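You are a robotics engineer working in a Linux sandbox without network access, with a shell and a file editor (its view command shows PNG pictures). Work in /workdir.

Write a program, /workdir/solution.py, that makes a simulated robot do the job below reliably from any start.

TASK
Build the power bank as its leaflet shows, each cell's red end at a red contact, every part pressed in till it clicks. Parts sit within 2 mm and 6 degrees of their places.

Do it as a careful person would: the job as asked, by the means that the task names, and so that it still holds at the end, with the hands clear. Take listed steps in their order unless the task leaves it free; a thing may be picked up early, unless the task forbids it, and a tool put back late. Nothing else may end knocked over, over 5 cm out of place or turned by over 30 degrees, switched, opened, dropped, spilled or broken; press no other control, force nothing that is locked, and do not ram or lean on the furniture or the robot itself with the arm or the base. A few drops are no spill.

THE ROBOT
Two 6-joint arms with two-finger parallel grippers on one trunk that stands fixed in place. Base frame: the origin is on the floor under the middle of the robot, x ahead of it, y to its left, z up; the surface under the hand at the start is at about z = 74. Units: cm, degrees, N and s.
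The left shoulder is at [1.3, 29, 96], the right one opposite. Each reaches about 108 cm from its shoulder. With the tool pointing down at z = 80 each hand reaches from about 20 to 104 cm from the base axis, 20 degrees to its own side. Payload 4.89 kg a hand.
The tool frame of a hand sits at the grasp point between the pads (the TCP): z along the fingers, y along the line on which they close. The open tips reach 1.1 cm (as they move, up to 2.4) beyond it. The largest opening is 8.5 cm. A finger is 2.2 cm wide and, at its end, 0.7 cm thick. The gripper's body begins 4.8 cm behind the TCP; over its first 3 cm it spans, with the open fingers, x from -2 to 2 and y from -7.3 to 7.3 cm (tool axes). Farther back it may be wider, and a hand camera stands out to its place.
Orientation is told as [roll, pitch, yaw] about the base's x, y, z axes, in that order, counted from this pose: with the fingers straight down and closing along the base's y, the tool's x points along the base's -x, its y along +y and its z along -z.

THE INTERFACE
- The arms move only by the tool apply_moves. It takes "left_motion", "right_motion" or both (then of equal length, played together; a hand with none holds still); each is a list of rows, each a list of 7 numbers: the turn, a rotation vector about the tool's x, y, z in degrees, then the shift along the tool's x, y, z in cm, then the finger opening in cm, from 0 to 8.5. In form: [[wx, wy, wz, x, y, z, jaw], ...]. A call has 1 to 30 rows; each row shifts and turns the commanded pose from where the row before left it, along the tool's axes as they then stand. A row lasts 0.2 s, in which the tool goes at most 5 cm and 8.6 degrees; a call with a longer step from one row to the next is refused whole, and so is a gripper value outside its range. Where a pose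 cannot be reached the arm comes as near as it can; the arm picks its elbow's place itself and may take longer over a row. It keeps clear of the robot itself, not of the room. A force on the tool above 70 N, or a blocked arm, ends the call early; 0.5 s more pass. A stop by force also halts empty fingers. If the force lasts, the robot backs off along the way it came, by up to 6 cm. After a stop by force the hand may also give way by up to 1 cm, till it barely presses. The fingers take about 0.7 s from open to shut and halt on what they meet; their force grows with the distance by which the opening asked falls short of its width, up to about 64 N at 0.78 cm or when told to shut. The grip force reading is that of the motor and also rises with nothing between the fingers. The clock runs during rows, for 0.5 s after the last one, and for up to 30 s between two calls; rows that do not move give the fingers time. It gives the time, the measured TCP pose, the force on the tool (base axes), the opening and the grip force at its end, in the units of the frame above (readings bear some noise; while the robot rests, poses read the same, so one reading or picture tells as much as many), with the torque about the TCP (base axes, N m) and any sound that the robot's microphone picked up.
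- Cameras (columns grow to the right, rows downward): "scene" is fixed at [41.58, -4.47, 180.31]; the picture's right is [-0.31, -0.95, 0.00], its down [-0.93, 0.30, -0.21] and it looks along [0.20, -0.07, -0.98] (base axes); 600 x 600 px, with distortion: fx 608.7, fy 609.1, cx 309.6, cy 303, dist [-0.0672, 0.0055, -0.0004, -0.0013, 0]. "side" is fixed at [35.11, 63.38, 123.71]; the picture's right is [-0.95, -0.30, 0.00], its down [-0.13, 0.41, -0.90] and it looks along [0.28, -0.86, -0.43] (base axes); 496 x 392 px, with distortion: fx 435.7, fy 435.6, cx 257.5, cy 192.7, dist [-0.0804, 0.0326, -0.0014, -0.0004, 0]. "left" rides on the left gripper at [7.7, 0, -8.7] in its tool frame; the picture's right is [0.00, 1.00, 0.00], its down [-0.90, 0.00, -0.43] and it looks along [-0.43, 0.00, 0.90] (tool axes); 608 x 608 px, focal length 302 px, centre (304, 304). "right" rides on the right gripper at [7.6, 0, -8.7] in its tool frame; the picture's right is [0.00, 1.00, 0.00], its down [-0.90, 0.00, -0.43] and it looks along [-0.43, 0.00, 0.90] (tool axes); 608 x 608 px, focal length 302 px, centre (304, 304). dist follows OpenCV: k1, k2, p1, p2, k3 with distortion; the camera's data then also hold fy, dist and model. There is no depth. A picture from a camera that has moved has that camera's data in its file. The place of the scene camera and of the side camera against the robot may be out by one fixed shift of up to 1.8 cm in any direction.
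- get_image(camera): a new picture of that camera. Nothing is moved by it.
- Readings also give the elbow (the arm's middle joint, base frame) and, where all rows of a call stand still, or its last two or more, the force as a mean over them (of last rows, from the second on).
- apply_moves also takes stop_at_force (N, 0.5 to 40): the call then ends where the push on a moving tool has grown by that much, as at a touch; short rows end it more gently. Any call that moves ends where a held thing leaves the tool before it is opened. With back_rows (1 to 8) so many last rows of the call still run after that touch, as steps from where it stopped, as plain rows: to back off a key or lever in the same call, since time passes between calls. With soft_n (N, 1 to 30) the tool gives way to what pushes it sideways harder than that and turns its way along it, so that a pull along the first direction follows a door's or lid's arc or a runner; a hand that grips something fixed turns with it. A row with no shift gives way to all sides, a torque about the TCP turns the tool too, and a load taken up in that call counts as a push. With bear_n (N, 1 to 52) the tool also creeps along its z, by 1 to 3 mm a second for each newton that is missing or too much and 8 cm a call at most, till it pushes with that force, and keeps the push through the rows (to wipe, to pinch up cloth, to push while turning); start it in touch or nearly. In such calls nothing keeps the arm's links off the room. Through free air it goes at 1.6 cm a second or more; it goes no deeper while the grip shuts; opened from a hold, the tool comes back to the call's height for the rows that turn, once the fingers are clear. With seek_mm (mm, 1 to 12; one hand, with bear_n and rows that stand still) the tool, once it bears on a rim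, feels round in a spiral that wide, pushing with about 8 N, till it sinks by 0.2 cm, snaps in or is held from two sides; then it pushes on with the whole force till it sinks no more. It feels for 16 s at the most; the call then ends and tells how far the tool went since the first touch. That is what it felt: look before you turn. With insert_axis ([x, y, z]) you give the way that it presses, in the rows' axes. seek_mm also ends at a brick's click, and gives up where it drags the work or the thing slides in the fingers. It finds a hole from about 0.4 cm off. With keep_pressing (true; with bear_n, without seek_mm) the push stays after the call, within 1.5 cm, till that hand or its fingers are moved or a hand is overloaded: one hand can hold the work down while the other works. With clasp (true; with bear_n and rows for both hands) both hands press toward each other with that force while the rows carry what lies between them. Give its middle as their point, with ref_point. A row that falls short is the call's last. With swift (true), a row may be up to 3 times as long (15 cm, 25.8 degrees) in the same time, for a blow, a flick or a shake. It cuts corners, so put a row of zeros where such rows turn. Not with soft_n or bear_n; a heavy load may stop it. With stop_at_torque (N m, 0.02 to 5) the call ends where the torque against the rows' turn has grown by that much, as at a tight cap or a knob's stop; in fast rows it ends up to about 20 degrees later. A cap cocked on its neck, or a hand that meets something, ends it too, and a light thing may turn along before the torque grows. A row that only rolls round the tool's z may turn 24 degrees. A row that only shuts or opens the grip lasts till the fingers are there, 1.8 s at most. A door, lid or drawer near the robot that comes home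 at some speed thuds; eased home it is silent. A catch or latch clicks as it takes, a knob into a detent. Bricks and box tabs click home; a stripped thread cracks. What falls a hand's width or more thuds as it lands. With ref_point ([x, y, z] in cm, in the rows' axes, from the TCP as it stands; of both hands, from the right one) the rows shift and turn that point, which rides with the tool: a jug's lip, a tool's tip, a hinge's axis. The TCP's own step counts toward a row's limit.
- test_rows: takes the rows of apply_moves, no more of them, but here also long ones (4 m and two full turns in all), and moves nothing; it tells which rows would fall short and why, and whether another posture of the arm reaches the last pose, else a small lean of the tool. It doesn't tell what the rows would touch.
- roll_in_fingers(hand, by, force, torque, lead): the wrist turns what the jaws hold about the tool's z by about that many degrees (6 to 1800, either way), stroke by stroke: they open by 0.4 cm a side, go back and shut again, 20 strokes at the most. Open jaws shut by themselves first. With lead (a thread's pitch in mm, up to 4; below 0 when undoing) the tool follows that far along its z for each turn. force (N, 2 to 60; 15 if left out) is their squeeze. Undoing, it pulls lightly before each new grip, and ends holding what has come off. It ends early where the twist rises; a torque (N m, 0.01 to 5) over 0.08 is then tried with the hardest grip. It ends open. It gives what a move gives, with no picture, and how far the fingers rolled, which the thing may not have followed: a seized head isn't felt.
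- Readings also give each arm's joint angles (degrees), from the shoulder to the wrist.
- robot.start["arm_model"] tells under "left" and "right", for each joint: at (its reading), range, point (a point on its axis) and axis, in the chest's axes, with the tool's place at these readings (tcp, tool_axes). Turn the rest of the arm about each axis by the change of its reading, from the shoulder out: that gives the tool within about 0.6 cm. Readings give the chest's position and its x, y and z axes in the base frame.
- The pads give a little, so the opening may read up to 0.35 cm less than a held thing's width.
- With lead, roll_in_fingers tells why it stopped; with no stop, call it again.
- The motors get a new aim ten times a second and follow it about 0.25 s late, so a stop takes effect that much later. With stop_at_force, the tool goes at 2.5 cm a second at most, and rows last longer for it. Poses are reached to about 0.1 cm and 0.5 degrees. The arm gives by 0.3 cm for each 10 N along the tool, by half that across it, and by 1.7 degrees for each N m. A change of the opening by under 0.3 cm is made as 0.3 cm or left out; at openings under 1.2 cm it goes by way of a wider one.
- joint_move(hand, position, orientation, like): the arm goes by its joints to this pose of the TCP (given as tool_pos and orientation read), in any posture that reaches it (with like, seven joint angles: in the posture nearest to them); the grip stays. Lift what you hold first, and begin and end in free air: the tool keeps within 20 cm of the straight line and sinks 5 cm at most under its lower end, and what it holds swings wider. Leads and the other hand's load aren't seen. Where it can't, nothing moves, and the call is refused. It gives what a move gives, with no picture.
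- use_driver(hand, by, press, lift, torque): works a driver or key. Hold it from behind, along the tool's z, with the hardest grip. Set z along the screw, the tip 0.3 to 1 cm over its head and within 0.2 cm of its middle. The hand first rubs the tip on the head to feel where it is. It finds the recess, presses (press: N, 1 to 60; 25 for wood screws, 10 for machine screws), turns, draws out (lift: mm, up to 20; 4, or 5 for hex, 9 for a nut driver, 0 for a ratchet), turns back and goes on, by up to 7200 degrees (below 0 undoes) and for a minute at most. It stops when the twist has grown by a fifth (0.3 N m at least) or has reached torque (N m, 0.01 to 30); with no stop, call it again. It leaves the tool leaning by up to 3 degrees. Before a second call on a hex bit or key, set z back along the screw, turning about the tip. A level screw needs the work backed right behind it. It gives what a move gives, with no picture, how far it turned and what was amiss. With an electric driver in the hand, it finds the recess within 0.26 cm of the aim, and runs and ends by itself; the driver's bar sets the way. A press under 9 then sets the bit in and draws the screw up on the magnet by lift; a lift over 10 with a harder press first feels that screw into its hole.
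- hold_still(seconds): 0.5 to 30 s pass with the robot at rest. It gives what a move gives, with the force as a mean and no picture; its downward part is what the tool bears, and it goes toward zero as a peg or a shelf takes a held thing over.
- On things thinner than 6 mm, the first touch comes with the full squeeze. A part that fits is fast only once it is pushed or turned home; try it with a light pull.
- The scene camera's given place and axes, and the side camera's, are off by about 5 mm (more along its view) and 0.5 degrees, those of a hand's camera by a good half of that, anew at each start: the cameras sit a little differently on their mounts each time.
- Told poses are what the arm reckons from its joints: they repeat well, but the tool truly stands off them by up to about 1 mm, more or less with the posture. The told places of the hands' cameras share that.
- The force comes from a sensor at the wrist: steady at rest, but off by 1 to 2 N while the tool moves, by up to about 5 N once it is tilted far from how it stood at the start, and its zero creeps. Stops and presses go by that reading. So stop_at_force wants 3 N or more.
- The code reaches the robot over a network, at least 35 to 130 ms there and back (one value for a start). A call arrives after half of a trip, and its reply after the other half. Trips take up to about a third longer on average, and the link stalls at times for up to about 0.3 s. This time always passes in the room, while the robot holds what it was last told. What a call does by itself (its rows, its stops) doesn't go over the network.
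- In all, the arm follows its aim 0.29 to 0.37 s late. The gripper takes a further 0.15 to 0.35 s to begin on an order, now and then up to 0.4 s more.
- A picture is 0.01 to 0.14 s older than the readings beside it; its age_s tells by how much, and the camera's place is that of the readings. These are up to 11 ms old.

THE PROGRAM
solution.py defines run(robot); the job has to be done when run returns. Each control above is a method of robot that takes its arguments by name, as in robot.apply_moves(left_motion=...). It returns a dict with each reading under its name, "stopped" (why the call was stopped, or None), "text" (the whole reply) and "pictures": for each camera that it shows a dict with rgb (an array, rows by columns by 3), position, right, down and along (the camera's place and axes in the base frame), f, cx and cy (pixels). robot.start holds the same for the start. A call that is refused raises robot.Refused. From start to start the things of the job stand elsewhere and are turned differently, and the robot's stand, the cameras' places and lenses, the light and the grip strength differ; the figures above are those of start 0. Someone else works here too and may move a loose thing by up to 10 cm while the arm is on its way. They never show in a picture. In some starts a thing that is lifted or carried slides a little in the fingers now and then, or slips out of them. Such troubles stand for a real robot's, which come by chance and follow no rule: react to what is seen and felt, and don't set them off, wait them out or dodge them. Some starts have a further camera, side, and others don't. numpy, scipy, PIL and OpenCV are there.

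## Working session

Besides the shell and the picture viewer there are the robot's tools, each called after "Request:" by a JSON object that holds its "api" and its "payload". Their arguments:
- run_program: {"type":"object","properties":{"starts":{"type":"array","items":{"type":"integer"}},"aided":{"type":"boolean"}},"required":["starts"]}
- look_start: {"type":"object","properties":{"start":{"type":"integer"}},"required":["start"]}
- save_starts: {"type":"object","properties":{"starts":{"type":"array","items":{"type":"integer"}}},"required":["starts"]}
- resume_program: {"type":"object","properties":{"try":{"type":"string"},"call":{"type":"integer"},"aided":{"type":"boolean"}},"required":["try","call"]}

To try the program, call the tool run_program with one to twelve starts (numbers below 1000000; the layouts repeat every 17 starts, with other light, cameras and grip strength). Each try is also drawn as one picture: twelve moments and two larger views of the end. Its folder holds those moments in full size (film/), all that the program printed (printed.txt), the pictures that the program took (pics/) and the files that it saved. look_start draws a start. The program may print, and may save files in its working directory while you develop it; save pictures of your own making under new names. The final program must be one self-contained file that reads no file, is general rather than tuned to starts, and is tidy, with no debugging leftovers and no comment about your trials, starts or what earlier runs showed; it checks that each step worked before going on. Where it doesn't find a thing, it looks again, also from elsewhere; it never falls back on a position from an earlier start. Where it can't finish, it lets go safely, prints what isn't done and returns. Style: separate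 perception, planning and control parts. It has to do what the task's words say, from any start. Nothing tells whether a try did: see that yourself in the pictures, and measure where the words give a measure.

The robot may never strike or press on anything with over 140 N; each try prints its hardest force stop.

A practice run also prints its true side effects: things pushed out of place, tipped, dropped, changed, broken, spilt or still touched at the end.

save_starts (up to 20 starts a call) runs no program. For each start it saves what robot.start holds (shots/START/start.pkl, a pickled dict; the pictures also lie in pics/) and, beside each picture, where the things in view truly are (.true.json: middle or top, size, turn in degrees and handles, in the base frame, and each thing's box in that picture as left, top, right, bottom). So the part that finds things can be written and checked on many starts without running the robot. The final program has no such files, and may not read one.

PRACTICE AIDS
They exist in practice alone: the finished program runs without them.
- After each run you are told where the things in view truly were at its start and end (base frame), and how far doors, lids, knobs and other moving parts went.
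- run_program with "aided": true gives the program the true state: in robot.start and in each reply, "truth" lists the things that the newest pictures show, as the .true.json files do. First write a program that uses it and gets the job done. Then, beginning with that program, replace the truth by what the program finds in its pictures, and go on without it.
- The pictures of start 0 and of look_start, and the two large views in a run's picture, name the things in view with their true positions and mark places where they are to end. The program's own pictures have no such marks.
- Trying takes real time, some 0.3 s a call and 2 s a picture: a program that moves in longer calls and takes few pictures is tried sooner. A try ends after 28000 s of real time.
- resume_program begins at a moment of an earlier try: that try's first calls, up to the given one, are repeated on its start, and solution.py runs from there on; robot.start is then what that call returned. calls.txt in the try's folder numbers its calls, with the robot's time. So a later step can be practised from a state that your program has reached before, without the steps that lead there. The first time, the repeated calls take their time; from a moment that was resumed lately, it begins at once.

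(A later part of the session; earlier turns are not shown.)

Request:
{"api": "run_program", "payload": {"starts": [212,213,214,215,216,217,218,219,220,221,222,223]}}

```text
start 212: the program ran to its end; ended at 799 s after 585 calls; force stops 0; side effects: none; picture: runs/056_start212/film.png
truly, at the start (base frame, cm): white bottom shell middle [51.3, -16.4, 74.7], turned -135.0 degrees; grey middle shell middle [46.1, -36.0, 75.2], turned -45.0 degrees; torch module middle [74.5, -7.3, 75.7], turned -98.0 degrees; green control board middle [77.3, -12.7, 75.8], turned -84.0 degrees; charge display middle [80.1, -7.3, 75.7], turned -80.0 degrees; red blade fuse middle [80.1, -17.7, 75.4], turned -90.0 degrees; red blade fuse middle [74.5, -17.7, 75.4], turned -90.0 degrees; teal top cover middle [68.7, -40.6, 74.6], turned 62.0 degrees; smoked window pane middle [80.1, -24.3, 75.4], turned -97.0 degrees; orange power button middle [63.3, -27.2, 74.6], turned -19.0 degrees; green lithium cell middle [50.1, 9.1, 74.9], turned 3.0 degrees; green lithium cell middle [66.7, 11.7, 75.4], turned 90.0 degrees; green lithium cell middle [72.4, 20.7, 74.9], turned 155.0 degrees; green lithium cell middle [84.7, 13.9, 74.9], turned -10.0 degrees; green lithium cell middle [58.3, 6.6, 75.3], turned -175.0 degrees; green lithium cell middle [66.7, 2.3, 75.4], turned -90.0 degrees
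truly, at the end (base frame, cm): white bottom shell middle [45.2, -9.9, 74.7], turned -90.0 degrees; grey middle shell middle [45.2, -9.9, 76.4], turned -90.0 degrees; torch module middle [45.1, -17.2, 74.7], turned -90.0 degrees; green control board middle [45.1, -17.4, 76.9], turned -91.0 degrees; charge display middle [44.5, -17.4, 77.6], turned -90.0 degrees; teal top cover middle [45.2, -9.9, 78.0], turned -90.0 degrees; smoked window pane middle [44.5, -17.4, 78.6], turned -90.0 degrees; orange power button middle [46.6, -17.4, 78.6], turned -21.0 degrees; green lithium cell middle [44.0, -11.3, 75.2], turned -91.0 degrees; green lithium cell middle [44.0, -11.3, 77.3], turned -90.0 degrees; green lithium cell middle [44.1, -4.2, 77.3], turned -90.0 degrees; green lithium cell middle [46.3, -4.2, 77.3], turned -90.0 degrees; green lithium cell middle [44.1, -4.2, 75.2], turned -90.0 degrees; green lithium cell middle [46.3, -11.3, 75.2], turned -90.0 degrees; green lithium cell middle [46.3, -4.2, 75.2], turned -90.0 degrees; green lithium cell middle [46.3, -11.3, 77.3], turned -90.0 degrees
The power bank is built; every part clicked in.

start 213: the program ran to its end; ended at 821 s after 617 calls; force stops 0; side effects: none; picture: runs/056_start213/film.png
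truly, at the start (base frame, cm): white bottom shell middle [51.2, -12.0, 74.7], turned -82.0 degrees; grey middle shell middle [51.4, -41.8, 75.2], turned -119.0 degrees; torch module middle [71.8, -15.1, 75.7], turned -91.0 degrees; green control board middle [75.2, -20.1, 75.8], turned -77.0 degrees; charge display middle [77.4, -14.4, 75.7], turned -73.0 degrees; red blade fuse middle [78.6, -24.8, 75.4], turned -83.0 degrees; red blade fuse middle [73.0, -25.4, 75.4], turned -83.0 degrees; teal top cover middle [71.0, -49.4, 74.6], turned -174.0 degrees; smoked window pane middle [79.4, -31.3, 75.4], turned -90.0 degrees; orange power button middle [65.9, -6.2, 74.6], turned 176.0 degrees; green lithium cell middle [46.2, 6.9, 74.9], turned 34.0 degrees; green lithium cell middle [66.2, 19.8, 75.1], turned -94.0 degrees; green lithium cell middle [70.9, 11.7, 75.4], turned -90.0 degrees; green lithium cell middle [75.1, 11.7, 75.4], turned -90.0 degrees; green lithium cell middle [54.1, 6.3, 74.9], turned -78.0 degrees; green lithium cell middle [66.7, 2.3, 75.4], turned -90.0 degrees
truly, at the end (base frame, cm): white bottom shell middle [44.8, -10.3, 74.7], turned -89.0 degrees; grey middle shell middle [44.8, -10.3, 76.4], turned -89.0 degrees; torch module middle [44.9, -17.6, 74.7], turned -89.0 degrees; green control board middle [44.9, -17.7, 76.9], turned -90.0 degrees; charge display middle [44.3, -17.7, 77.6], turned -90.0 degrees; teal top cover middle [44.8, -10.3, 78.0], turned -89.0 degrees; smoked window pane middle [44.3, -17.7, 78.6], turned 90.0 degrees; orange power button middle [46.4, -17.7, 78.6], turned -70.0 degrees; green lithium cell middle [43.7, -11.7, 75.2], turned -89.0 degrees; green lithium cell middle [45.9, -4.6, 77.3], turned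 -89.0 degrees; green lithium cell middle [45.9, -4.6, 75.2], turned -90.0 degrees; green lithium cell middle [43.6, -4.6, 77.3], turned -90.0 degrees; green lithium cell middle [45.9, -11.7, 75.2], turned -90.0 degrees; green lithium cell middle [43.6, -4.6, 75.2], turned -90.0 degrees; green lithium cell middle [45.9, -11.7, 77.3], turned -90.0 degrees; green lithium cell middle [43.7, -11.7, 77.3], turned -90.0 degrees
Setback: the right arm stopped: stopped in row 11 (right hand): the held thing left the tool; the commanded pose is now the measured one
The power bank is built; every part clicked in.

start 214: the program ran to its end; ended at 810 s after 590 calls; force stops 0; side effects: none; picture: runs/056_start214/film.png
truly, at the start (base frame, cm): white bottom shell middle [56.2, -26.5, 74.7], turned -88.0 degrees; grey middle shell middle [47.3, -29.1, 75.2], turned 102.0 degrees; torch module middle [67.7, -8.7, 75.7], turned -95.0 degrees; green control board middle [70.8, -14.0, 75.8], turned -81.0 degrees; charge display middle [73.3, -8.4, 75.7], turned -77.0 degrees; red blade fuse middle [73.8, -18.8, 75.4], turned -87.0 degrees; red blade fuse middle [68.3, -19.1, 75.4], turned -87.0 degrees; teal top cover middle [78.3, -46.8, 74.6], turned -5.0 degrees; smoked window pane middle [74.2, -25.4, 75.4], turned -94.0 degrees; orange power button middle [79.3, -19.3, 74.6], turned -102.0 degrees; green lithium cell middle [50.1, 3.3, 74.9], turned -37.0 degrees; green lithium cell middle [59.7, 13.9, 75.4], turned -104.0 degrees; green lithium cell middle [65.9, 11.7, 75.4], turned -90.0 degrees; green lithium cell middle [79.8, 11.2, 74.9], turned 75.0 degrees; green lithium cell middle [48.8, -5.6, 74.9], turned -15.0 degrees; green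 lithium cell middle [61.7, 2.3, 75.4], turned -90.0 degrees
truly, at the end (base frame, cm): white bottom shell middle [37.8, -4.1, 74.7], turned -91.0 degrees; grey middle shell middle [37.8, -4.1, 76.4], turned -91.0 degrees; torch module middle [37.7, -11.4, 74.7], turned -91.0 degrees; green control board middle [37.7, -11.6, 76.9], turned -92.0 degrees; charge display middle [37.1, -11.6, 77.6], turned -91.0 degrees; red blade fuse middle [38.7, -9.7, 77.2], turned -91.0 degrees; red blade fuse middle [36.9, -9.6, 77.2], turned -91.0 degrees; teal top cover middle [37.8, -4.1, 78.0], turned -91.0 degrees; smoked window pane middle [37.1, -11.6, 78.6], turned -91.0 degrees; orange power button middle [39.2, -11.6, 78.6], turned 26.0 degrees; green lithium cell middle [39.0, 1.5, 77.3], turned -91.0 degrees; green lithium cell middle [36.8, 1.6, 75.1], turned -91.0 degrees; green lithium cell middle [39.0, 1.5, 75.2], turned -91.0 degrees; green lithium cell middle [36.8, 1.6, 77.3], turned -91.0 degrees; green lithium cell middle [36.7, -5.5, 75.2], turned -91.0 degrees; green lithium cell middle [38.9, -5.6, 75.2], turned -91.0 degrees
The power bank is built; every part clicked in.

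start 215: the program ran to its end; ended at 774 s after 604 calls; force stops 0; side effects: none; picture: runs/056_start215/film.png
truly, at the start (base frame, cm): white bottom shell middle [43.8, -21.5, 74.7], turned -29.0 degrees; grey middle shell middle [54.9, -43.3, 75.2], turned 104.0 degrees; torch module middle [69.5, -7.3, 75.7], turned -98.0 degrees; green control board middle [72.3, -12.7, 75.8], turned -84.0 degrees; charge display middle [75.1, -7.3, 75.7], turned -80.0 degrees; red blade fuse middle [75.1, -17.7, 75.4], turned -90.0 degrees; red blade fuse middle [69.5, -17.7, 75.4], turned -90.0 degrees; teal top cover middle [70.2, -46.4, 74.6], turned 62.0 degrees; smoked window pane middle [75.1, -24.3, 75.4], turned -97.0 degrees; orange power button middle [57.5, -10.7, 74.6], turned -142.0 degrees; green lithium cell middle [56.0, 8.4, 75.4], turned 171.0 degrees; green lithium cell middle [62.7, 20.8, 74.9], turned -23.0 degrees; green lithium cell middle [65.9, 11.7, 75.4], turned -90.0 degrees; green lithium cell middle [68.2, 19.1, 75.2], turned -114.0 degrees; green lithium cell middle [40.7, -0.8, 74.9], turned 96.0 degrees; green lithium cell middle [61.7, 2.3, 75.4], turned -90.0 degrees
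truly, at the end (base frame, cm): white bottom shell middle [48.8, -10.5, 74.7], turned -91.0 degrees; grey middle shell middle [48.8, -10.5, 76.4], turned -91.0 degrees; torch module middle [48.6, -17.8, 74.7], turned -91.0 degrees; green control board middle [48.6, -18.0, 76.9], turned -92.0 degrees; charge display middle [48.0, -18.0, 77.6], turned -91.0 degrees; teal top cover middle [48.8, -10.5, 78.0], turned -91.0 degrees; smoked window pane middle [48.0, -18.0, 78.6], turned -92.0 degrees; orange power button middle [50.1, -18.0, 78.6], turned -109.0 degrees; green lithium cell middle [47.8, -4.8, 75.2], turned -92.0 degrees; green lithium cell middle [47.8, -4.8, 77.3], turned -91.0 degrees; green lithium cell middle [49.9, -12.0, 77.3], turned -92.0 degrees; green lithium cell middle [50.0, -4.9, 77.3], turned -92.0 degrees; green lithium cell middle [47.6, -11.9, 75.2], turned -92.0 degrees; green lithium cell middle [49.9, -12.0, 75.2], turned -91.0 degrees; green lithium cell middle [50.0, -4.9, 75.2], turned -92.0 degrees; green lithium cell middle [47.6, -11.9, 77.3], turned -91.0 degrees
The power bank is built; every part clicked in.

start 216: the program ran to its end; ended at 779 s after 594 calls; force stops 0; side effects: none; picture: runs/056_start216/film.png
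truly, at the start (base frame, cm): white bottom shell middle [47.1, -24.7, 74.7], turned -180.0 degrees; grey middle shell middle [44.6, -48.3, 75.2], turned 74.0 degrees; torch module middle [69.7, -18.4, 75.7], turned -93.0 degrees; green control board middle [73.0, -23.5, 75.8], turned -79.0 degrees; charge display middle [75.2, -17.9, 75.7], turned -75.0 degrees; red blade fuse middle [76.2, -28.3, 75.4], turned -85.0 degrees; red blade fuse middle [70.6, -28.8, 75.4], turned -85.0 degrees; teal top cover middle [71.8, -54.8, 74.6], turned -87.0 degrees; smoked window pane middle [76.8, -34.8, 75.4], turned -92.0 degrees; orange power button middle [54.2, -13.2, 74.6], turned 3.0 degrees; green lithium cell middle [52.6, 13.2, 74.9], turned 9.0 degrees; green lithium cell middle [62.7, 2.6, 75.4], turned 89.0 degrees; green lithium cell middle [67.0, 6.7, 75.4], turned -92.0 degrees; green lithium cell middle [79.6, 3.7, 74.9], turned 50.0 degrees; green lithium cell middle [58.3, -6.8, 75.4], turned 89.0 degrees; green lithium cell middle [62.5, -6.8, 75.4], turned -91.0 degrees
truly, at the end (base frame, cm): white bottom shell middle [44.9, -10.1, 74.7], turned -91.0 degrees; grey middle shell middle [44.9, -10.1, 76.4], turned -91.0 degrees; torch module middle [44.8, -17.4, 74.7], turned -91.0 degrees; green control board middle [44.8, -17.5, 76.9], turned -91.0 degrees; charge display middle [44.2, -17.5, 77.6], turned -91.0 degrees; teal top cover middle [44.9, -10.1, 78.0], turned -91.0 degrees; smoked window pane middle [44.2, -17.5, 78.6], turned -91.0 degrees; orange power button middle [46.3, -17.6, 78.6], turned -75.0 degrees; green lithium cell middle [43.9, -4.4, 75.1], turned -91.0 degrees; green lithium cell middle [46.2, -4.4, 75.2], turned -91.0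 degrees; green lithium cell middle [43.9, -4.4, 77.3], turned -91.0 degrees; green lithium cell middle [46.2, -4.4, 77.3], turned -92.0 degrees; green lithium cell middle [43.8, -11.5, 75.1], turned -91.0 degrees; green lithium cell middle [46.0, -11.5, 75.2], turned -91.0 degrees; green lithium cell middle [46.0, -11.5, 77.3], turned -92.0 degrees; green lithium cell middle [43.8, -11.5, 77.3], turned -91.0 degrees
The power bank is built; every part clicked in.

start 217: the program ran to its end; ended at 802 s after 606 calls; force stops 0; side effects: none; picture: runs/056_start217/film.png
truly, at the start (base frame, cm): white bottom shell middle [44.3, 11.1, 74.7], turned -97.0 degrees; grey middle shell middle [43.7, -38.6, 75.2], turned -48.0 degrees; torch module middle [74.5, -7.3, 75.7], turned -98.0 degrees; green control board middle [77.3, -12.7, 75.8], turned -84.0 degrees; charge display middle [80.1, -7.3, 75.7], turned -80.0 degrees; red blade fuse middle [80.1, -17.7, 75.4], turned -90.0 degrees; red blade fuse middle [74.5, -17.7, 75.4], turned -90.0 degrees; teal top cover middle [77.7, -42.6, 74.6], turned 77.0 degrees; smoked window pane middle [80.1, -24.3, 75.4], turned -97.0 degrees; orange power button middle [62.4, -29.5, 74.6], turned 88.0 degrees; green lithium cell middle [62.5, 11.7, 75.4], turned -90.0 degrees; green lithium cell middle [66.7, 11.7, 75.4], turned 90.0 degrees; green lithium cell middle [70.9, 11.7, 75.4], turned -90.0 degrees; green lithium cell middle [75.1, 11.7, 75.4], turned -90.0 degrees; green lithium cell middle [62.4, 0.4, 75.5], turned -75.0 degrees; green lithium cell middle [66.7, 2.3, 75.4], turned -90.0 degrees
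truly, at the end (base frame, cm): white bottom shell middle [38.9, -9.9, 74.7], turned -91.0 degrees; grey middle shell middle [38.9, -9.9, 76.4], turned -91.0 degrees; torch module middle [38.8, -17.2, 74.7], turned -91.0 degrees; green control board middle [38.8, -17.4, 76.9], turned -91.0 degrees; charge display middle [38.2, -17.4, 77.6], turned -91.0 degrees; teal top cover middle [38.9, -9.9, 78.0], turned -91.0 degrees; smoked window pane middle [38.2, -17.4, 78.6], turned -91.0 degrees; orange power button middle [40.3, -17.4, 78.6], turned -98.0 degrees; green lithium cell middle [37.8, -4.2, 75.2], turned -91.0 degrees; green lithium cell middle [40.0, -11.3, 77.3], turned -91.0 degrees; green lithium cell middle [40.1, -4.2, 75.2], turned -91.0 degrees; green lithium cell middle [37.8, -4.2, 77.3], turned -91.0 degrees; green lithium cell middle [37.8, -11.3, 75.2], turned -90.0 degrees; green lithium cell middle [40.0, -11.3, 75.2], turned -91.0 degrees; green lithium cell middle [37.8, -11.3, 77.3], turned -91.0 degrees; green lithium cell middle [40.1, -4.2, 77.3], turned -91.0 degrees
Setback: the right arm stopped: stopped in row 5 (right hand): the held thing left the tool; the commanded pose is now the measured one
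The power bank is built; every part clicked in.

start 218: the program ran to its end; ended at 937 s after 645 calls; force stops 0; side effects: none; picture: runs/056_start218/film.png
truly, at the start (base frame, cm): white bottom shell middle [56.2, -14.9, 74.7], turned 175.0 degrees; grey middle shell middle [59.7, -45.2, 75.2], turned -144.0 degrees; torch module middle [80.6, -9.2, 75.7], turned -95.0 degrees; green control board middle [83.7, -14.5, 75.8], turned -81.0 degrees; charge display middle [86.2, -8.9, 75.7], turned -77.0 degrees; red blade fuse middle [86.8, -19.3, 75.4], turned -87.0 degrees; red blade fuse middle [81.2, -19.6, 75.4], turned -87.0 degrees; teal top cover middle [83.2, -43.3, 74.6], turned 64.0 degrees; smoked window pane middle [87.1, -25.9, 75.4], turned -94.0 degrees; orange power button middle [71.9, -16.0, 74.6], turned -126.0 degrees; green lithium cell middle [69.7, 10.8, 75.4], turned 176.0 degrees; green lithium cell middle [65.5, 18.9, 74.9], turned -172.0 degrees; green lithium cell middle [79.3, 11.6, 75.4], turned 11.0 degrees; green lithium cell middle [88.4, 8.8, 74.9], turned 76.0 degrees; green lithium cell middle [65.5, -0.3, 75.4], turned -97.0 degrees; green lithium cell middle [71.7, 2.3, 75.4], turned -90.0 degrees
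truly, at the end (base frame, cm): white bottom shell middle [44.1, -5.8, 74.7], turned -89.0 degrees; grey middle shell middle [44.1, -5.8, 76.4], turned -89.0 degrees; torch module middle [44.2, -13.1, 74.7], turned -89.0 degrees; green control board middle [44.2, -13.3, 76.9], turned -88.0 degrees; charge display middle [43.6, -13.3, 77.6], turned -89.0 degrees; red blade fuse middle [45.1, -11.3, 77.3], turned -89.0 degrees; red blade fuse middle [43.3, -11.3, 77.2], turned -89.0 degrees; teal top cover middle [44.1, -5.8, 78.0], turned -89.0 degrees; smoked window pane middle [43.6, -13.3, 78.6], turned -89.0 degrees; orange power button middle [45.7, -13.3, 78.6], turned 68.0 degrees; green lithium cell middle [45.1, -0.1, 75.2], turned -89.0 degrees; green lithium cell middle [42.9, -0.1, 75.2], turned -88.0 degrees; green lithium cell middle [42.9, -0.1, 77.2], turned -89.0 degrees; green lithium cell middle [45.1, -0.1, 77.3], turned -90.0 degrees; green lithium cell middle [43.0, -7.2, 75.2], turned -89.0 degrees; green lithium cell middle [45.2, -7.2, 75.2], turned -89.0 degrees
Setback: the cell lies aslant in its bay
The power bank is built; every part clicked in.

start 219: the program ran to its end; ended at 1027 s after 727 calls; force stops 0; side effects: none; picture: runs/056_start219/film.png
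truly, at the start (base frame, cm): white bottom shell middle [59.1, -22.4, 74.7], turned -21.0 degrees; grey middle shell middle [49.8, -46.7, 75.2], turned -84.0 degrees; torch module middle [74.5, -17.3, 75.7], turned -98.0 degrees; green control board middle [77.3, -22.7, 75.8], turned -84.0 degrees; charge display middle [80.1, -17.3, 75.7], turned -80.0 degrees; red blade fuse middle [80.1, -27.7, 75.4], turned -90.0 degrees; red blade fuse middle [74.5, -27.7, 75.4], turned -90.0 degrees; teal top cover middle [63.7, -54.6, 74.6], turned -78.0 degrees; smoked window pane middle [80.1, -34.3, 75.4], turned -97.0 degrees; orange power button middle [82.8, -10.8, 74.6], turned -76.0 degrees; green lithium cell middle [59.3, 2.0, 75.4], turned 0.0 degrees; green lithium cell middle [66.7, 1.7, 75.4], turned 90.0 degrees; green lithium cell middle [70.9, 1.7, 75.4], turned -90.0 degrees; green lithium cell middle [83.2, 3.8, 74.9], turned 148.0 degrees; green lithium cell middle [62.5, -7.7, 75.4], turned 90.0 degrees; green lithium cell middle [66.7, -7.7, 75.4], turned -90.0 degrees
truly, at the end (base frame, cm): white bottom shell middle [45.1, -9.8, 74.7], turned -91.0 degrees; grey middle shell middle [45.1, -9.8, 76.4], turned -91.0 degrees; torch module middle [45.0, -17.1, 74.7], turned -91.0 degrees; green control board middle [45.0, -17.3, 76.9], turned -91.0 degrees; charge display middle [44.4, -17.3, 77.6], turned -91.0 degrees; teal top cover middle [45.1, -9.8, 78.0], turned -91.0 degrees; smoked window pane middle [44.4, -17.3, 78.6], turned -91.0 degrees; orange power button middle [46.5, -17.3, 78.6], turned -84.0 degrees; green lithium cell middle [44.1, -4.1, 75.1], turned -91.0 degrees; green lithium cell middle [44.0, -11.2, 77.3], turned -91.0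 degrees; green lithium cell middle [46.3, -4.1, 75.1], turned -91.0 degrees; green lithium cell middle [46.3, -4.1, 77.3], turned -91.0 degrees; green lithium cell middle [44.0, -11.2, 75.2], turned -91.0 degrees; green lithium cell middle [46.2, -11.2, 75.2], turned -91.0 degrees; green lithium cell middle [46.2, -11.2, 77.3], turned -91.0 degrees; green lithium cell middle [44.1, -4.1, 77.3], turned -91.0 degrees
Setback: the cell lies aslant in its bay
Setback: the cell lies aslant in its bay
The power bank is built; every part clicked in.

start 220: the program ran to its end; ended at 744 s after 575 calls; force stops 0; side effects: none; picture: runs/056_start220/film.png
truly, at the start (base frame, cm): white bottom shell middle [49.9, -23.0, 74.7], turned 163.0 degrees; grey middle shell middle [55.5, -40.6, 75.2], turned -86.0 degrees; torch module middle [70.0, -17.9, 75.7], turned -104.0 degrees; green control board middle [72.2, -23.6, 75.8], turned -90.0 degrees; charge display middle [75.6, -18.5, 75.7], turned -86.0 degrees; red blade fuse middle [74.4, -28.9, 75.4], turned -96.0 degrees; red blade fuse middle [68.9, -28.3, 75.4], turned -96.0 degrees; teal top cover middle [71.0, -52.1, 74.6], turned -9.0 degrees; smoked window pane middle [73.7, -35.4, 75.4], turned -103.0 degrees; orange power button middle [44.2, -44.8, 74.6], turned -22.0 degrees; green lithium cell middle [48.6, 14.1, 74.9], turned 16.0 degrees; green lithium cell middle [61.7, 6.7, 75.4], turned 90.0 degrees; green lithium cell middle [65.9, 6.7, 75.4], turned -90.0 degrees; green lithium cell middle [79.8, 9.9, 74.9], turned -108.0 degrees; green lithium cell middle [57.5, -2.7, 75.4], turned 90.0 degrees; green lithium cell middle [61.7, -2.7, 75.4], turned -90.0 degrees
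truly, at the end (base frame, cm): white bottom shell middle [45.1, -10.1, 74.7], turned -90.0 degrees; grey middle shell middle [45.1, -10.1, 76.4], turned -90.0 degrees; torch module middle [45.1, -17.4, 74.7], turned -90.0 degrees; green control board middle [45.1, -17.5, 76.9], turned -90.0 degrees; charge display middle [44.5, -17.5, 77.6], turned -90.0 degrees; teal top cover middle [45.1, -10.1, 78.0], turned -90.0 degrees; smoked window pane middle [44.5, -17.5, 78.6], turned -90.0 degrees; orange power button middle [46.6, -17.5, 78.6], turned 1.0 degrees; green lithium cell middle [44.0, -4.4, 75.2], turned -90.0 degrees; green lithium cell middle [46.2, -11.5, 77.3], turned -90.0 degrees; green lithium cell middle [46.3, -4.4, 75.2], turned -91.0 degrees; green lithium cell middle [46.3, -4.4, 77.3], turned -91.0 degrees; green lithium cell middle [44.0, -11.5, 75.2], turned -90.0 degrees; green lithium cell middle [46.2, -11.5, 75.2], turned -90.0 degrees; green lithium cell middle [44.0, -11.5, 77.3], turned -90.0 degrees; green lithium cell middle [44.0, -4.4, 77.3], turned -91.0 degrees
The power bank is built; every part clicked in.

start 221: the program ran to its end; ended at 806 s after 596 calls; force stops 0; side effects: none; picture: runs/056_start221/film.png
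truly, at the start (base frame, cm): white bottom shell middle [50.9, -24.0, 74.7], turned 169.0 degrees; grey middle shell middle [59.6, -43.4, 75.2], turned 94.0 degrees; torch module middle [76.2, -12.6, 75.7], turned -96.0 degrees; green control board middle [79.3, -17.9, 75.8], turned -82.0 degrees; charge display middle [81.8, -12.4, 75.7], turned -78.0 degrees; red blade fuse middle [82.3, -22.7, 75.4], turned -88.0 degrees; red blade fuse middle [76.7, -23.0, 75.4], turned -88.0 degrees; teal top cover middle [75.8, -47.6, 74.6], turned 69.0 degrees; smoked window pane middle [82.5, -29.3, 75.4], turned -95.0 degrees; orange power button middle [76.1, -4.4, 74.6], turned -1.0 degrees; green lithium cell middle [54.3, -2.0, 74.9], turned -118.0 degrees; green lithium cell middle [72.3, 16.5, 75.4], turned 84.0 degrees; green lithium cell middle [76.5, 16.1, 75.4], turned -96.0 degrees; green lithium cell middle [80.7, 15.7, 75.4], turned -96.0 degrees; green lithium cell middle [60.1, -8.5, 74.9], turned -105.0 degrees; green lithium cell middle [71.3, 7.2, 75.4], turned -96.0 degrees
truly, at the end (base frame, cm): white bottom shell middle [44.1, -9.9, 74.7], turned -90.0 degrees; grey middle shell middle [44.1, -9.9, 76.4], turned -90.0 degrees; torch module middle [44.1, -17.2, 74.7], turned -90.0 degrees; green control board middle [44.1, -17.3, 76.9], turned -90.0 degrees; charge display middle [43.5, -17.3, 77.6], turned -90.0 degrees; teal top cover middle [44.1, -9.9, 78.0], turned -90.0 degrees; smoked window pane middle [43.5, -17.3, 78.6], turned -90.0 degrees; orange power button middle [45.6, -17.3, 78.6], turned 170.0 degrees; green lithium cell middle [43.0, -11.3, 75.2], turned -90.0 degrees; green lithium cell middle [45.2, -11.3, 77.2], turned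 -91.0 degrees; green lithium cell middle [43.0, -4.2, 77.2], turned -90.0 degrees; green lithium cell middle [45.2, -4.2, 77.2], turned -90.0 degrees; green lithium cell middle [45.2, -11.3, 75.2], turned -90.0 degrees; green lithium cell middle [43.0, -4.2, 75.2], turned -90.0 degrees; green lithium cell middle [43.0, -11.3, 77.3], turned -90.0 degrees; green lithium cell middle [45.2, -4.2, 75.2], turned -90.0 degrees
The power bank is built; every part clicked in.

start 222: the program ran to its end; ended at 920 s after 654 calls; force stops 0; side effects: none; picture: runs/056_start222/film.png
truly, at the start (base frame, cm): white bottom shell middle [65.4, -24.6, 74.7], turned -96.0 degrees; grey middle shell middle [47.6, -29.1, 75.2], turned -20.0 degrees; torch module middle [74.6, -8.3, 75.7], turned -98.0 degrees; green control board middle [77.4, -13.7, 75.8], turned -84.0 degrees; charge display middle [80.2, -8.3, 75.7], turned -80.0 degrees; red blade fuse middle [80.2, -18.7, 75.4], turned -90.0 degrees; red blade fuse middle [74.6, -18.7, 75.4], turned -90.0 degrees; teal top cover middle [75.4, -45.3, 74.6], turned -105.0 degrees; smoked window pane middle [80.1, -25.3, 75.4], turned -97.0 degrees; orange power button middle [55.5, -9.4, 74.6], turned 68.0 degrees; green lithium cell middle [43.9, 10.4, 74.9], turned 18.0 degrees; green lithium cell middle [67.0, 21.7, 74.9], turned -41.0 degrees; green lithium cell middle [70.9, 11.7, 75.4], turned -90.0 degrees; green lithium cell middle [75.1, 11.7, 75.4], turned -90.0 degrees; green lithium cell middle [54.3, 9.5, 74.9], turned -15.0 degrees; green lithium cell middle [66.7, 2.3, 75.4], turned -90.0 degrees
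truly, at the end (base frame, cm): white bottom shell middle [40.0, -6.1, 74.7], turned -91.0 degrees; grey middle shell middle [40.0, -6.1, 76.4], turned -91.0 degrees; torch module middle [39.8, -13.4, 74.7], turned -91.0 degrees; green control board middle [39.8, -13.5, 76.9], turned -91.0 degrees; charge display middle [39.2, -13.5, 77.6], turned -91.0 degrees; red blade fuse middle [39.0, -11.5, 77.2], turned -91.0 degrees; teal top cover middle [40.0, -6.1, 78.0], turned -91.0 degrees; smoked window pane middle [39.2, -13.5, 78.6], turned -91.0 degrees; orange power button middle [41.3, -13.6, 78.6], turned -141.0 degrees; green lithium cell middle [38.8, -7.4, 75.2], turned -91.0 degrees; green lithium cell middle [38.9, -0.3, 77.2], turned -91.0 degrees; green lithium cell middle [41.2, -0.4, 75.2], turned -91.0 degrees; green lithium cell middle [41.0, -7.5, 77.3], turned -91.0 degrees; green lithium cell middle [41.0, -7.5, 75.2], turned -91.0 degrees; green lithium cell middle [38.9, -0.3, 75.2], turned -91.0 degrees; green lithium cell middle [38.8, -7.4, 77.3], turned -91.0 degrees
Setback: the cell lies aslant in its bay
The power bank is built; every part clicked in.

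start 223: the program ran to its end; ended at 781 s after 588 calls; force stops 0; side effects: none; picture: runs/056_start223/film.png
truly, at the start (base frame, cm): white bottom shell middle [58.7, -12.6, 74.7], turned 138.0 degrees; grey middle shell middle [50.9, -36.8, 75.2], turned -145.0 degrees; torch module middle [79.5, -7.3, 75.7], turned -98.0 degrees; green control board middle [82.3, -12.7, 75.8], turned -84.0 degrees; charge display middle [85.1, -7.3, 75.7], turned -80.0 degrees; red blade fuse middle [85.1, -17.7, 75.4], turned -90.0 degrees; red blade fuse middle [79.5, -17.7, 75.4], turned -90.0 degrees; teal top cover middle [75.2, -41.1, 74.6], turned 76.0 degrees; smoked window pane middle [85.1, -24.3, 75.4], turned -97.0 degrees; orange power button middle [72.6, -16.1, 74.6], turned 127.0 degrees; green lithium cell middle [50.3, 7.4, 74.9], turned -45.0 degrees; green lithium cell middle [71.7, 11.7, 75.4], turned 90.0 degrees; green lithium cell middle [72.6, 21.0, 74.9], turned 14.0 degrees; green lithium cell middle [80.1, 11.7, 75.4], turned -90.0 degrees; green lithium cell middle [57.7, -1.8, 74.9], turned -1.0 degrees; green lithium cell middle [71.7, 2.3, 75.4], turned -90.0 degrees
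truly, at the end (base frame, cm): white bottom shell middle [40.1, -3.9, 74.7], turned -90.0 degrees; grey middle shell middle [40.1, -3.9, 76.4], turned -90.0 degrees; torch module middle [40.1, -11.2, 74.7], turned -90.0 degrees; green control board middle [40.1, -11.4, 76.9], turned -89.0 degrees; charge display middle [39.5, -11.4, 77.6], turned -91.0 degrees; teal top cover middle [40.1, -3.9, 78.0], turned -90.0 degrees; smoked window pane middle [39.5, -11.4, 78.6], turned -90.0 degrees; orange power button middle [41.6, -11.4, 78.6], turned 109.0 degrees; green lithium cell middle [39.0, -5.3, 75.2], turned -90.0 degrees; green lithium cell middle [41.2, 1.8, 75.2], turned -90.0 degrees; green lithium cell middle [39.0, 1.8, 77.3], turned -90.0 degrees; green lithium cell middle [41.2, 1.8, 77.3], turned -90.0 degrees; green lithium cell middle [41.2, -5.3, 75.2], turned -90.0 degrees; green lithium cell middle [39.0, 1.8, 75.2], turned -90.0 degrees; green lithium cell middle [41.2, -5.3, 77.3], turned -90.0 degrees; green lithium cell middle [39.0, -5.3, 77.2], turned -90.0 degrees
The power bank is built; every part clicked in.
```

```bash
cd /workdir/tmp; cat chk.py; python3 chk.py 056; md5sum ../solution.py; ls ../runs/056_start212; for i in ../runs/056_*; do echo $i; grep -c . $i/printed.txt; done
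```

```text
"""chk.py RUNPREFIX : for each try the last picture of the open bank and the last picture"""
import sys,glob,json,cv2,numpy as np
tiles=[]
for d in sorted(glob.glob(f'/workdir/runs/{sys.argv[1]}_start*')):
    ps=sorted([p for p in glob.glob(d+'/pics/*.png') if 'left' in p or 'right' in p],key=lambda p:int(p.split('/')[-1].split('_')[0]))
    last=np.array(json.load(open(ps[-1][:-3]+'json'))['position'])
    pick=None
    for p in ps[::-1]:
        im=cv2.imread(p).astype(float)+8;pos=np.array(json.load(open(p[:-3]+'json'))['position'])
        b,g,r=im[...,0],im[...,1],im[...,2]
        green=((g>1.35*r)&(g>1.35*b)).mean()
        if green>0.01 and np.linalg.norm(pos[:2]-last[:2])<8: pick=p;break
    row=[]
    for p in (pick,ps[-1]):
        im=cv2.imread(p)[60:320,174:434];im=cv2.resize(im,(330,330),interpolation=cv2.INTER_CUBIC)
        cv2.putText(im,d.split('start')[-1],(4,18),0,0.6,(0,255,255),2);row.append(im)
    tiles.append(np.vstack(row))
while len(tiles)%5: tiles.append(tiles[0]*0)
cv2.imwrite('a.png',np.vstack([np.hstack(tiles[i:i+5]) for i in range(0,len(tiles),5)]))
f0bd932528cba12d2f2e9bcdb9fd3721  ../solution.py
calls.txt
film
film.png
pics
printed.txt
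solution.py
../runs/056_start212
1
../runs/056_start213
2
../runs/056_start214
1
../runs/056_start215
1
../runs/056_start216
1
../runs/056_start217
2
../runs/056_start218
2
../runs/056_start219
3
../runs/056_start220
1
../runs/056_start221
1
../runs/056_start222
2
../runs/056_start223
1
```

View /workdir/tmp/a.png

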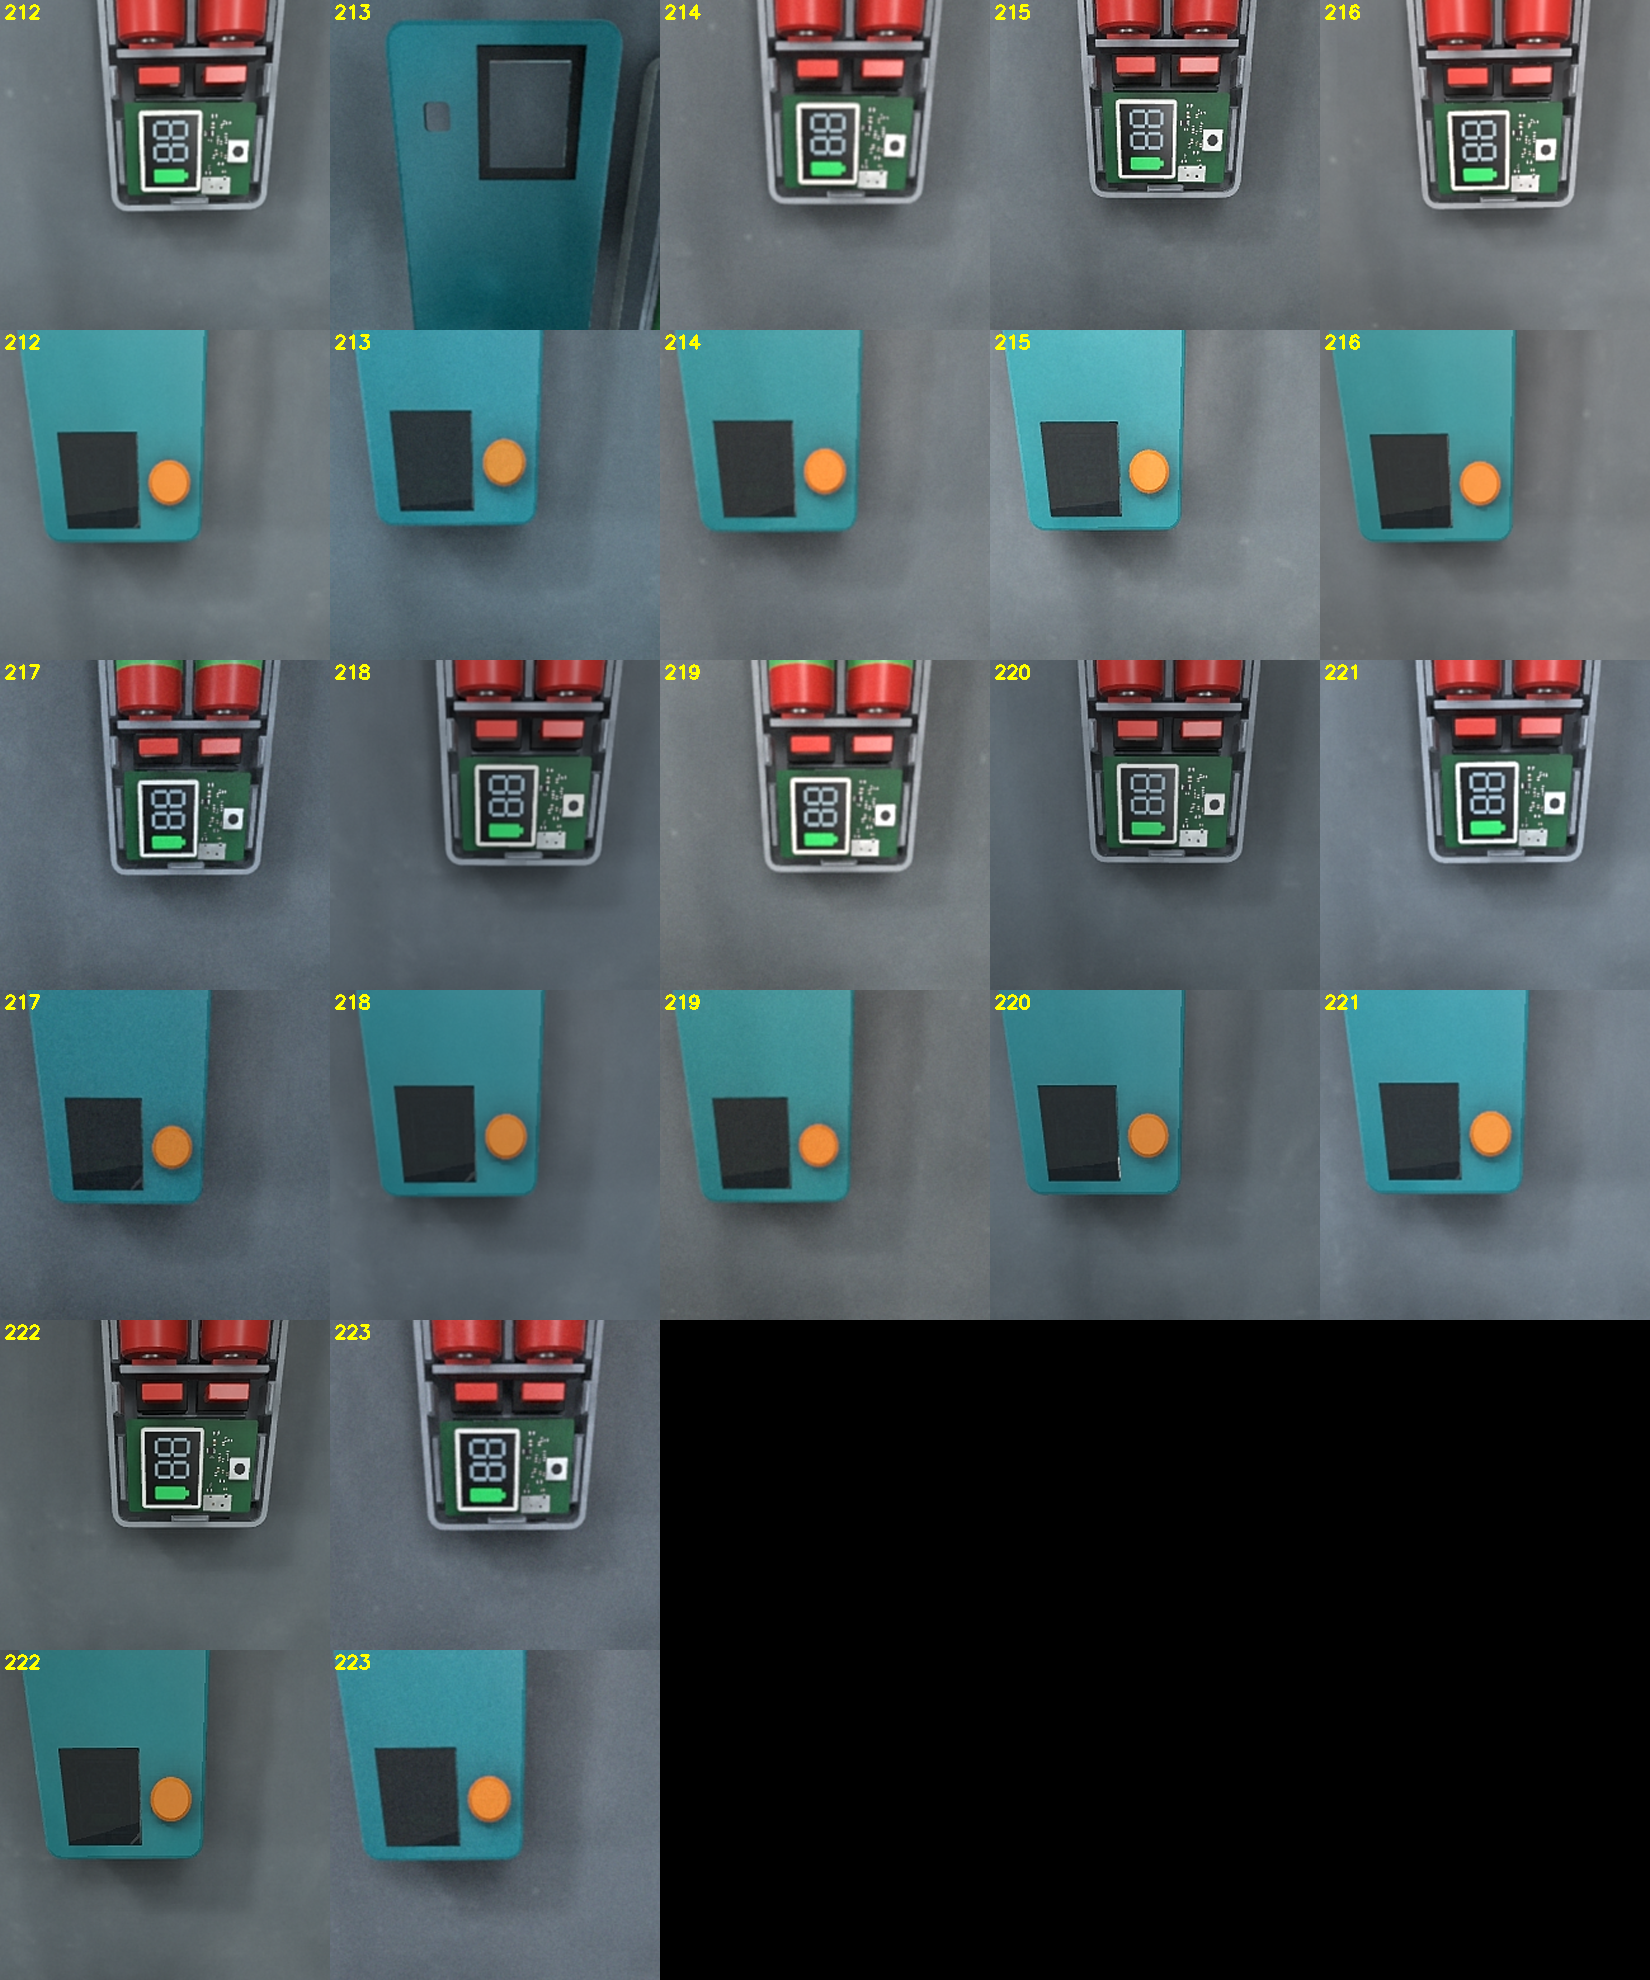

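View /workdir/runs/056_start219/film.png

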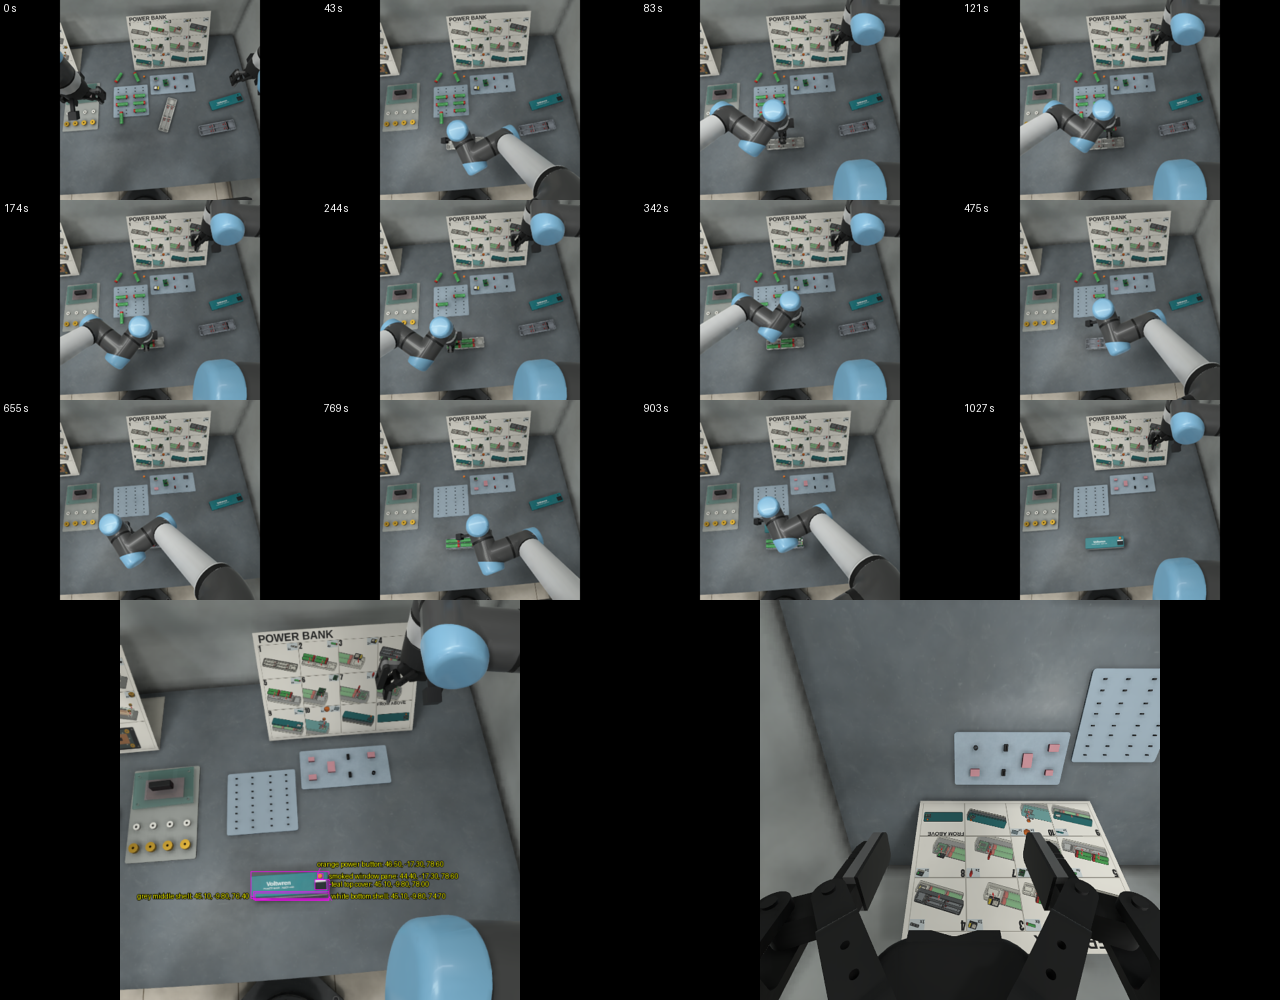

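```bash
cd /workdir/tmp; cat ev2.py | head -40; python3 ev2.py 056 | cut -c1-260; ls ../runs/056_start213/pics | grep png | tail -40 | tr '\n' ' '; cat ms.py
```

```text
"""ev2.py run [from to] : compact events"""
import re,sys,glob
lo,hi=(int(sys.argv[2]),int(sys.argv[3])) if len(sys.argv)>3 else (0,9999)
mx=int(sys.argv[4]) if len(sys.argv)>4 else 25
for d in sorted(glob.glob(f'/workdir/runs/{sys.argv[1]}*')):
    print('==',d[14:]);steps=[];cur=None;first=True
    for l in open(d+'/log.txt'):
        m=re.match(r'\[(\d+)\] (.*)',l)
        if not m: continue
        n=int(m[1]);t=m[2].strip()
        if t.startswith('====='): cur=[n,t[6:].split(' t=')[0],[]];steps.append(cur);continue
        if not lo<=n<=hi: continue
        e=None
        if t.startswith('INJECT'): e='INJ'
        elif t.startswith('FIND'):
            m=re.search(r'\ds (\S+) \[(.*?)\] t(\d+) err \[(.*?)\] (\S+) tilt (\d+)',t)
            if m:
                err=sum(float(x)**2 for x in m[4].split())**.5
                e=f"F{float(m[1]):.1f}({','.join(m[2].split())})t{m[3]}/{m[6]}e{err:.1f}"
            else: e='F-' if not re.search(r'\ds \S',t) else 'F?'+t.split('s ',1)[1][:28]
            if cur[2] and cur[2][-1][1].startswith('F') and n-cur[2][-1][0]<8 and not cur[2][-1][1].startswith('F-'): cur[2].pop()
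        elif t.startswith('SEIZE white') and cur[1][0].isdigit(): e='SHIFT'+t.split()[4].split(',')[0]
        elif t.startswith('ASIDE'): e='aside'+t.split()[-1]
        elif t.startswith('SLIDE'): e=('topple' if t.split()[1]=='2' else 'slide')+(','.join(t.split('True')[1].split()) if 'True' in t else '-')
        elif t.startswith('survey'):
            if not first: e='survey'
            first=False
        elif t.startswith('PRINT'):
            t=t[6:].replace('Setback: ','')
            if 'injected' in t or 'is built' in t: continue
            e='SLIP' if 'left the tool' in t else '"'+re.sub(r'\b(the|The) ','',t)[:52]+'"'
        if e: cur[2].append((n,e))
    for k,(n,name,ev) in enumerate(steps):
        if ev:
            end=steps[k+1][0] if k+1<len(steps) else -1
            print(f' {name} [{n}-{end}]:',' '.join(f'{n}:{e}' if not e.startswith('F') or i<3 else e for i,(n,e) in enumerate(ev[:mx])),f'...+{len(ev)-mx}' if len(ev)>mx else '')
== 056_start212
436_right.png 438_right.png 441_right.png 443_right.png 449_right.png 456_right.png 468_right.png 470_right.png 472_right.png 477_right.png 480_right.png 500_right.png 502_right.png 504_right.png 509_right.png 513_right.png 534_right.png 536_right.png 538_right.png 544_right.png 552_right.png 560_right.png 562_right.png 569_right.png 571_right.png 576_right.png 578_right.png 595_right.png 605_right.png 607_right.png 609_right.png 611_right.png 616_right.png 627_right.png 638_right.png 640_right.png 642_right.png 649_right.png 658_right.png 668_right.png """ms.py RUN n,n,n [x0,y0,x1,y1] [size] [cols]"""
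import sys,glob,cv2,numpy as np
d=f'/workdir/runs/{sys.argv[1]}/pics/';box=list(map(int,sys.argv[3].split(','))) if len(sys.argv)>3 else [0,0,608,608]
S=int(sys.argv[4]) if len(sys.argv)>4 else 608;C=int(sys.argv[5]) if len(sys.argv)>5 else 3
t=[]
for n in sys.argv[2].split(','):
    p=[x for x in glob.glob(d+f'{int(n):03d}_*.png') if 'left' in x or 'right' in x][0]
    im=cv2.imread(p)[box[1]:box[3],box[0]:box[2]];im=cv2.resize(im,(S,S*im.shape[0]//im.shape[1]),interpolation=cv2.INTER_CUBIC);cv2.putText(im,n,(4,20),0,0.7,(0,255,255),2);t.append(im)
while len(t)%C: t.append(t[0]*0)
cv2.imwrite('a.png',np.vstack([np.hstack(t[i:i+C]) for i in range(0,len(t),C)]))Traceback (most recent call last):
  File "/workdir/tmp/ev2.py", line 7, in <module>
    for l in open(d+'/log.txt'):
             ~~~~^^^^^^^^^^^^^^
FileNotFoundError: [Errno 2] No such file or directory: '/workdir/runs/056_start212/log.txt'
```

```bash
cd /workdir/tmp; python3 ms.py 056_start213 513,534,536,538,544,552 0,0,608,608 420 3; grep -n "left the tool" -B3 ../runs/056_start217/calls.txt | cut -c1-200; grep -n "left the tool" ../runs/056_start213/calls.txt | cut -c1-200; grep -il thud ../runs/056*/calls.txt; head -5 ../runs/056_start217/calls.txt
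```

```text
1 1.9 s apply_moves
2 2.0 s get_image
3 4.1 s apply_moves
4 4.1 s get_image
5 5.6 s apply_moves
```

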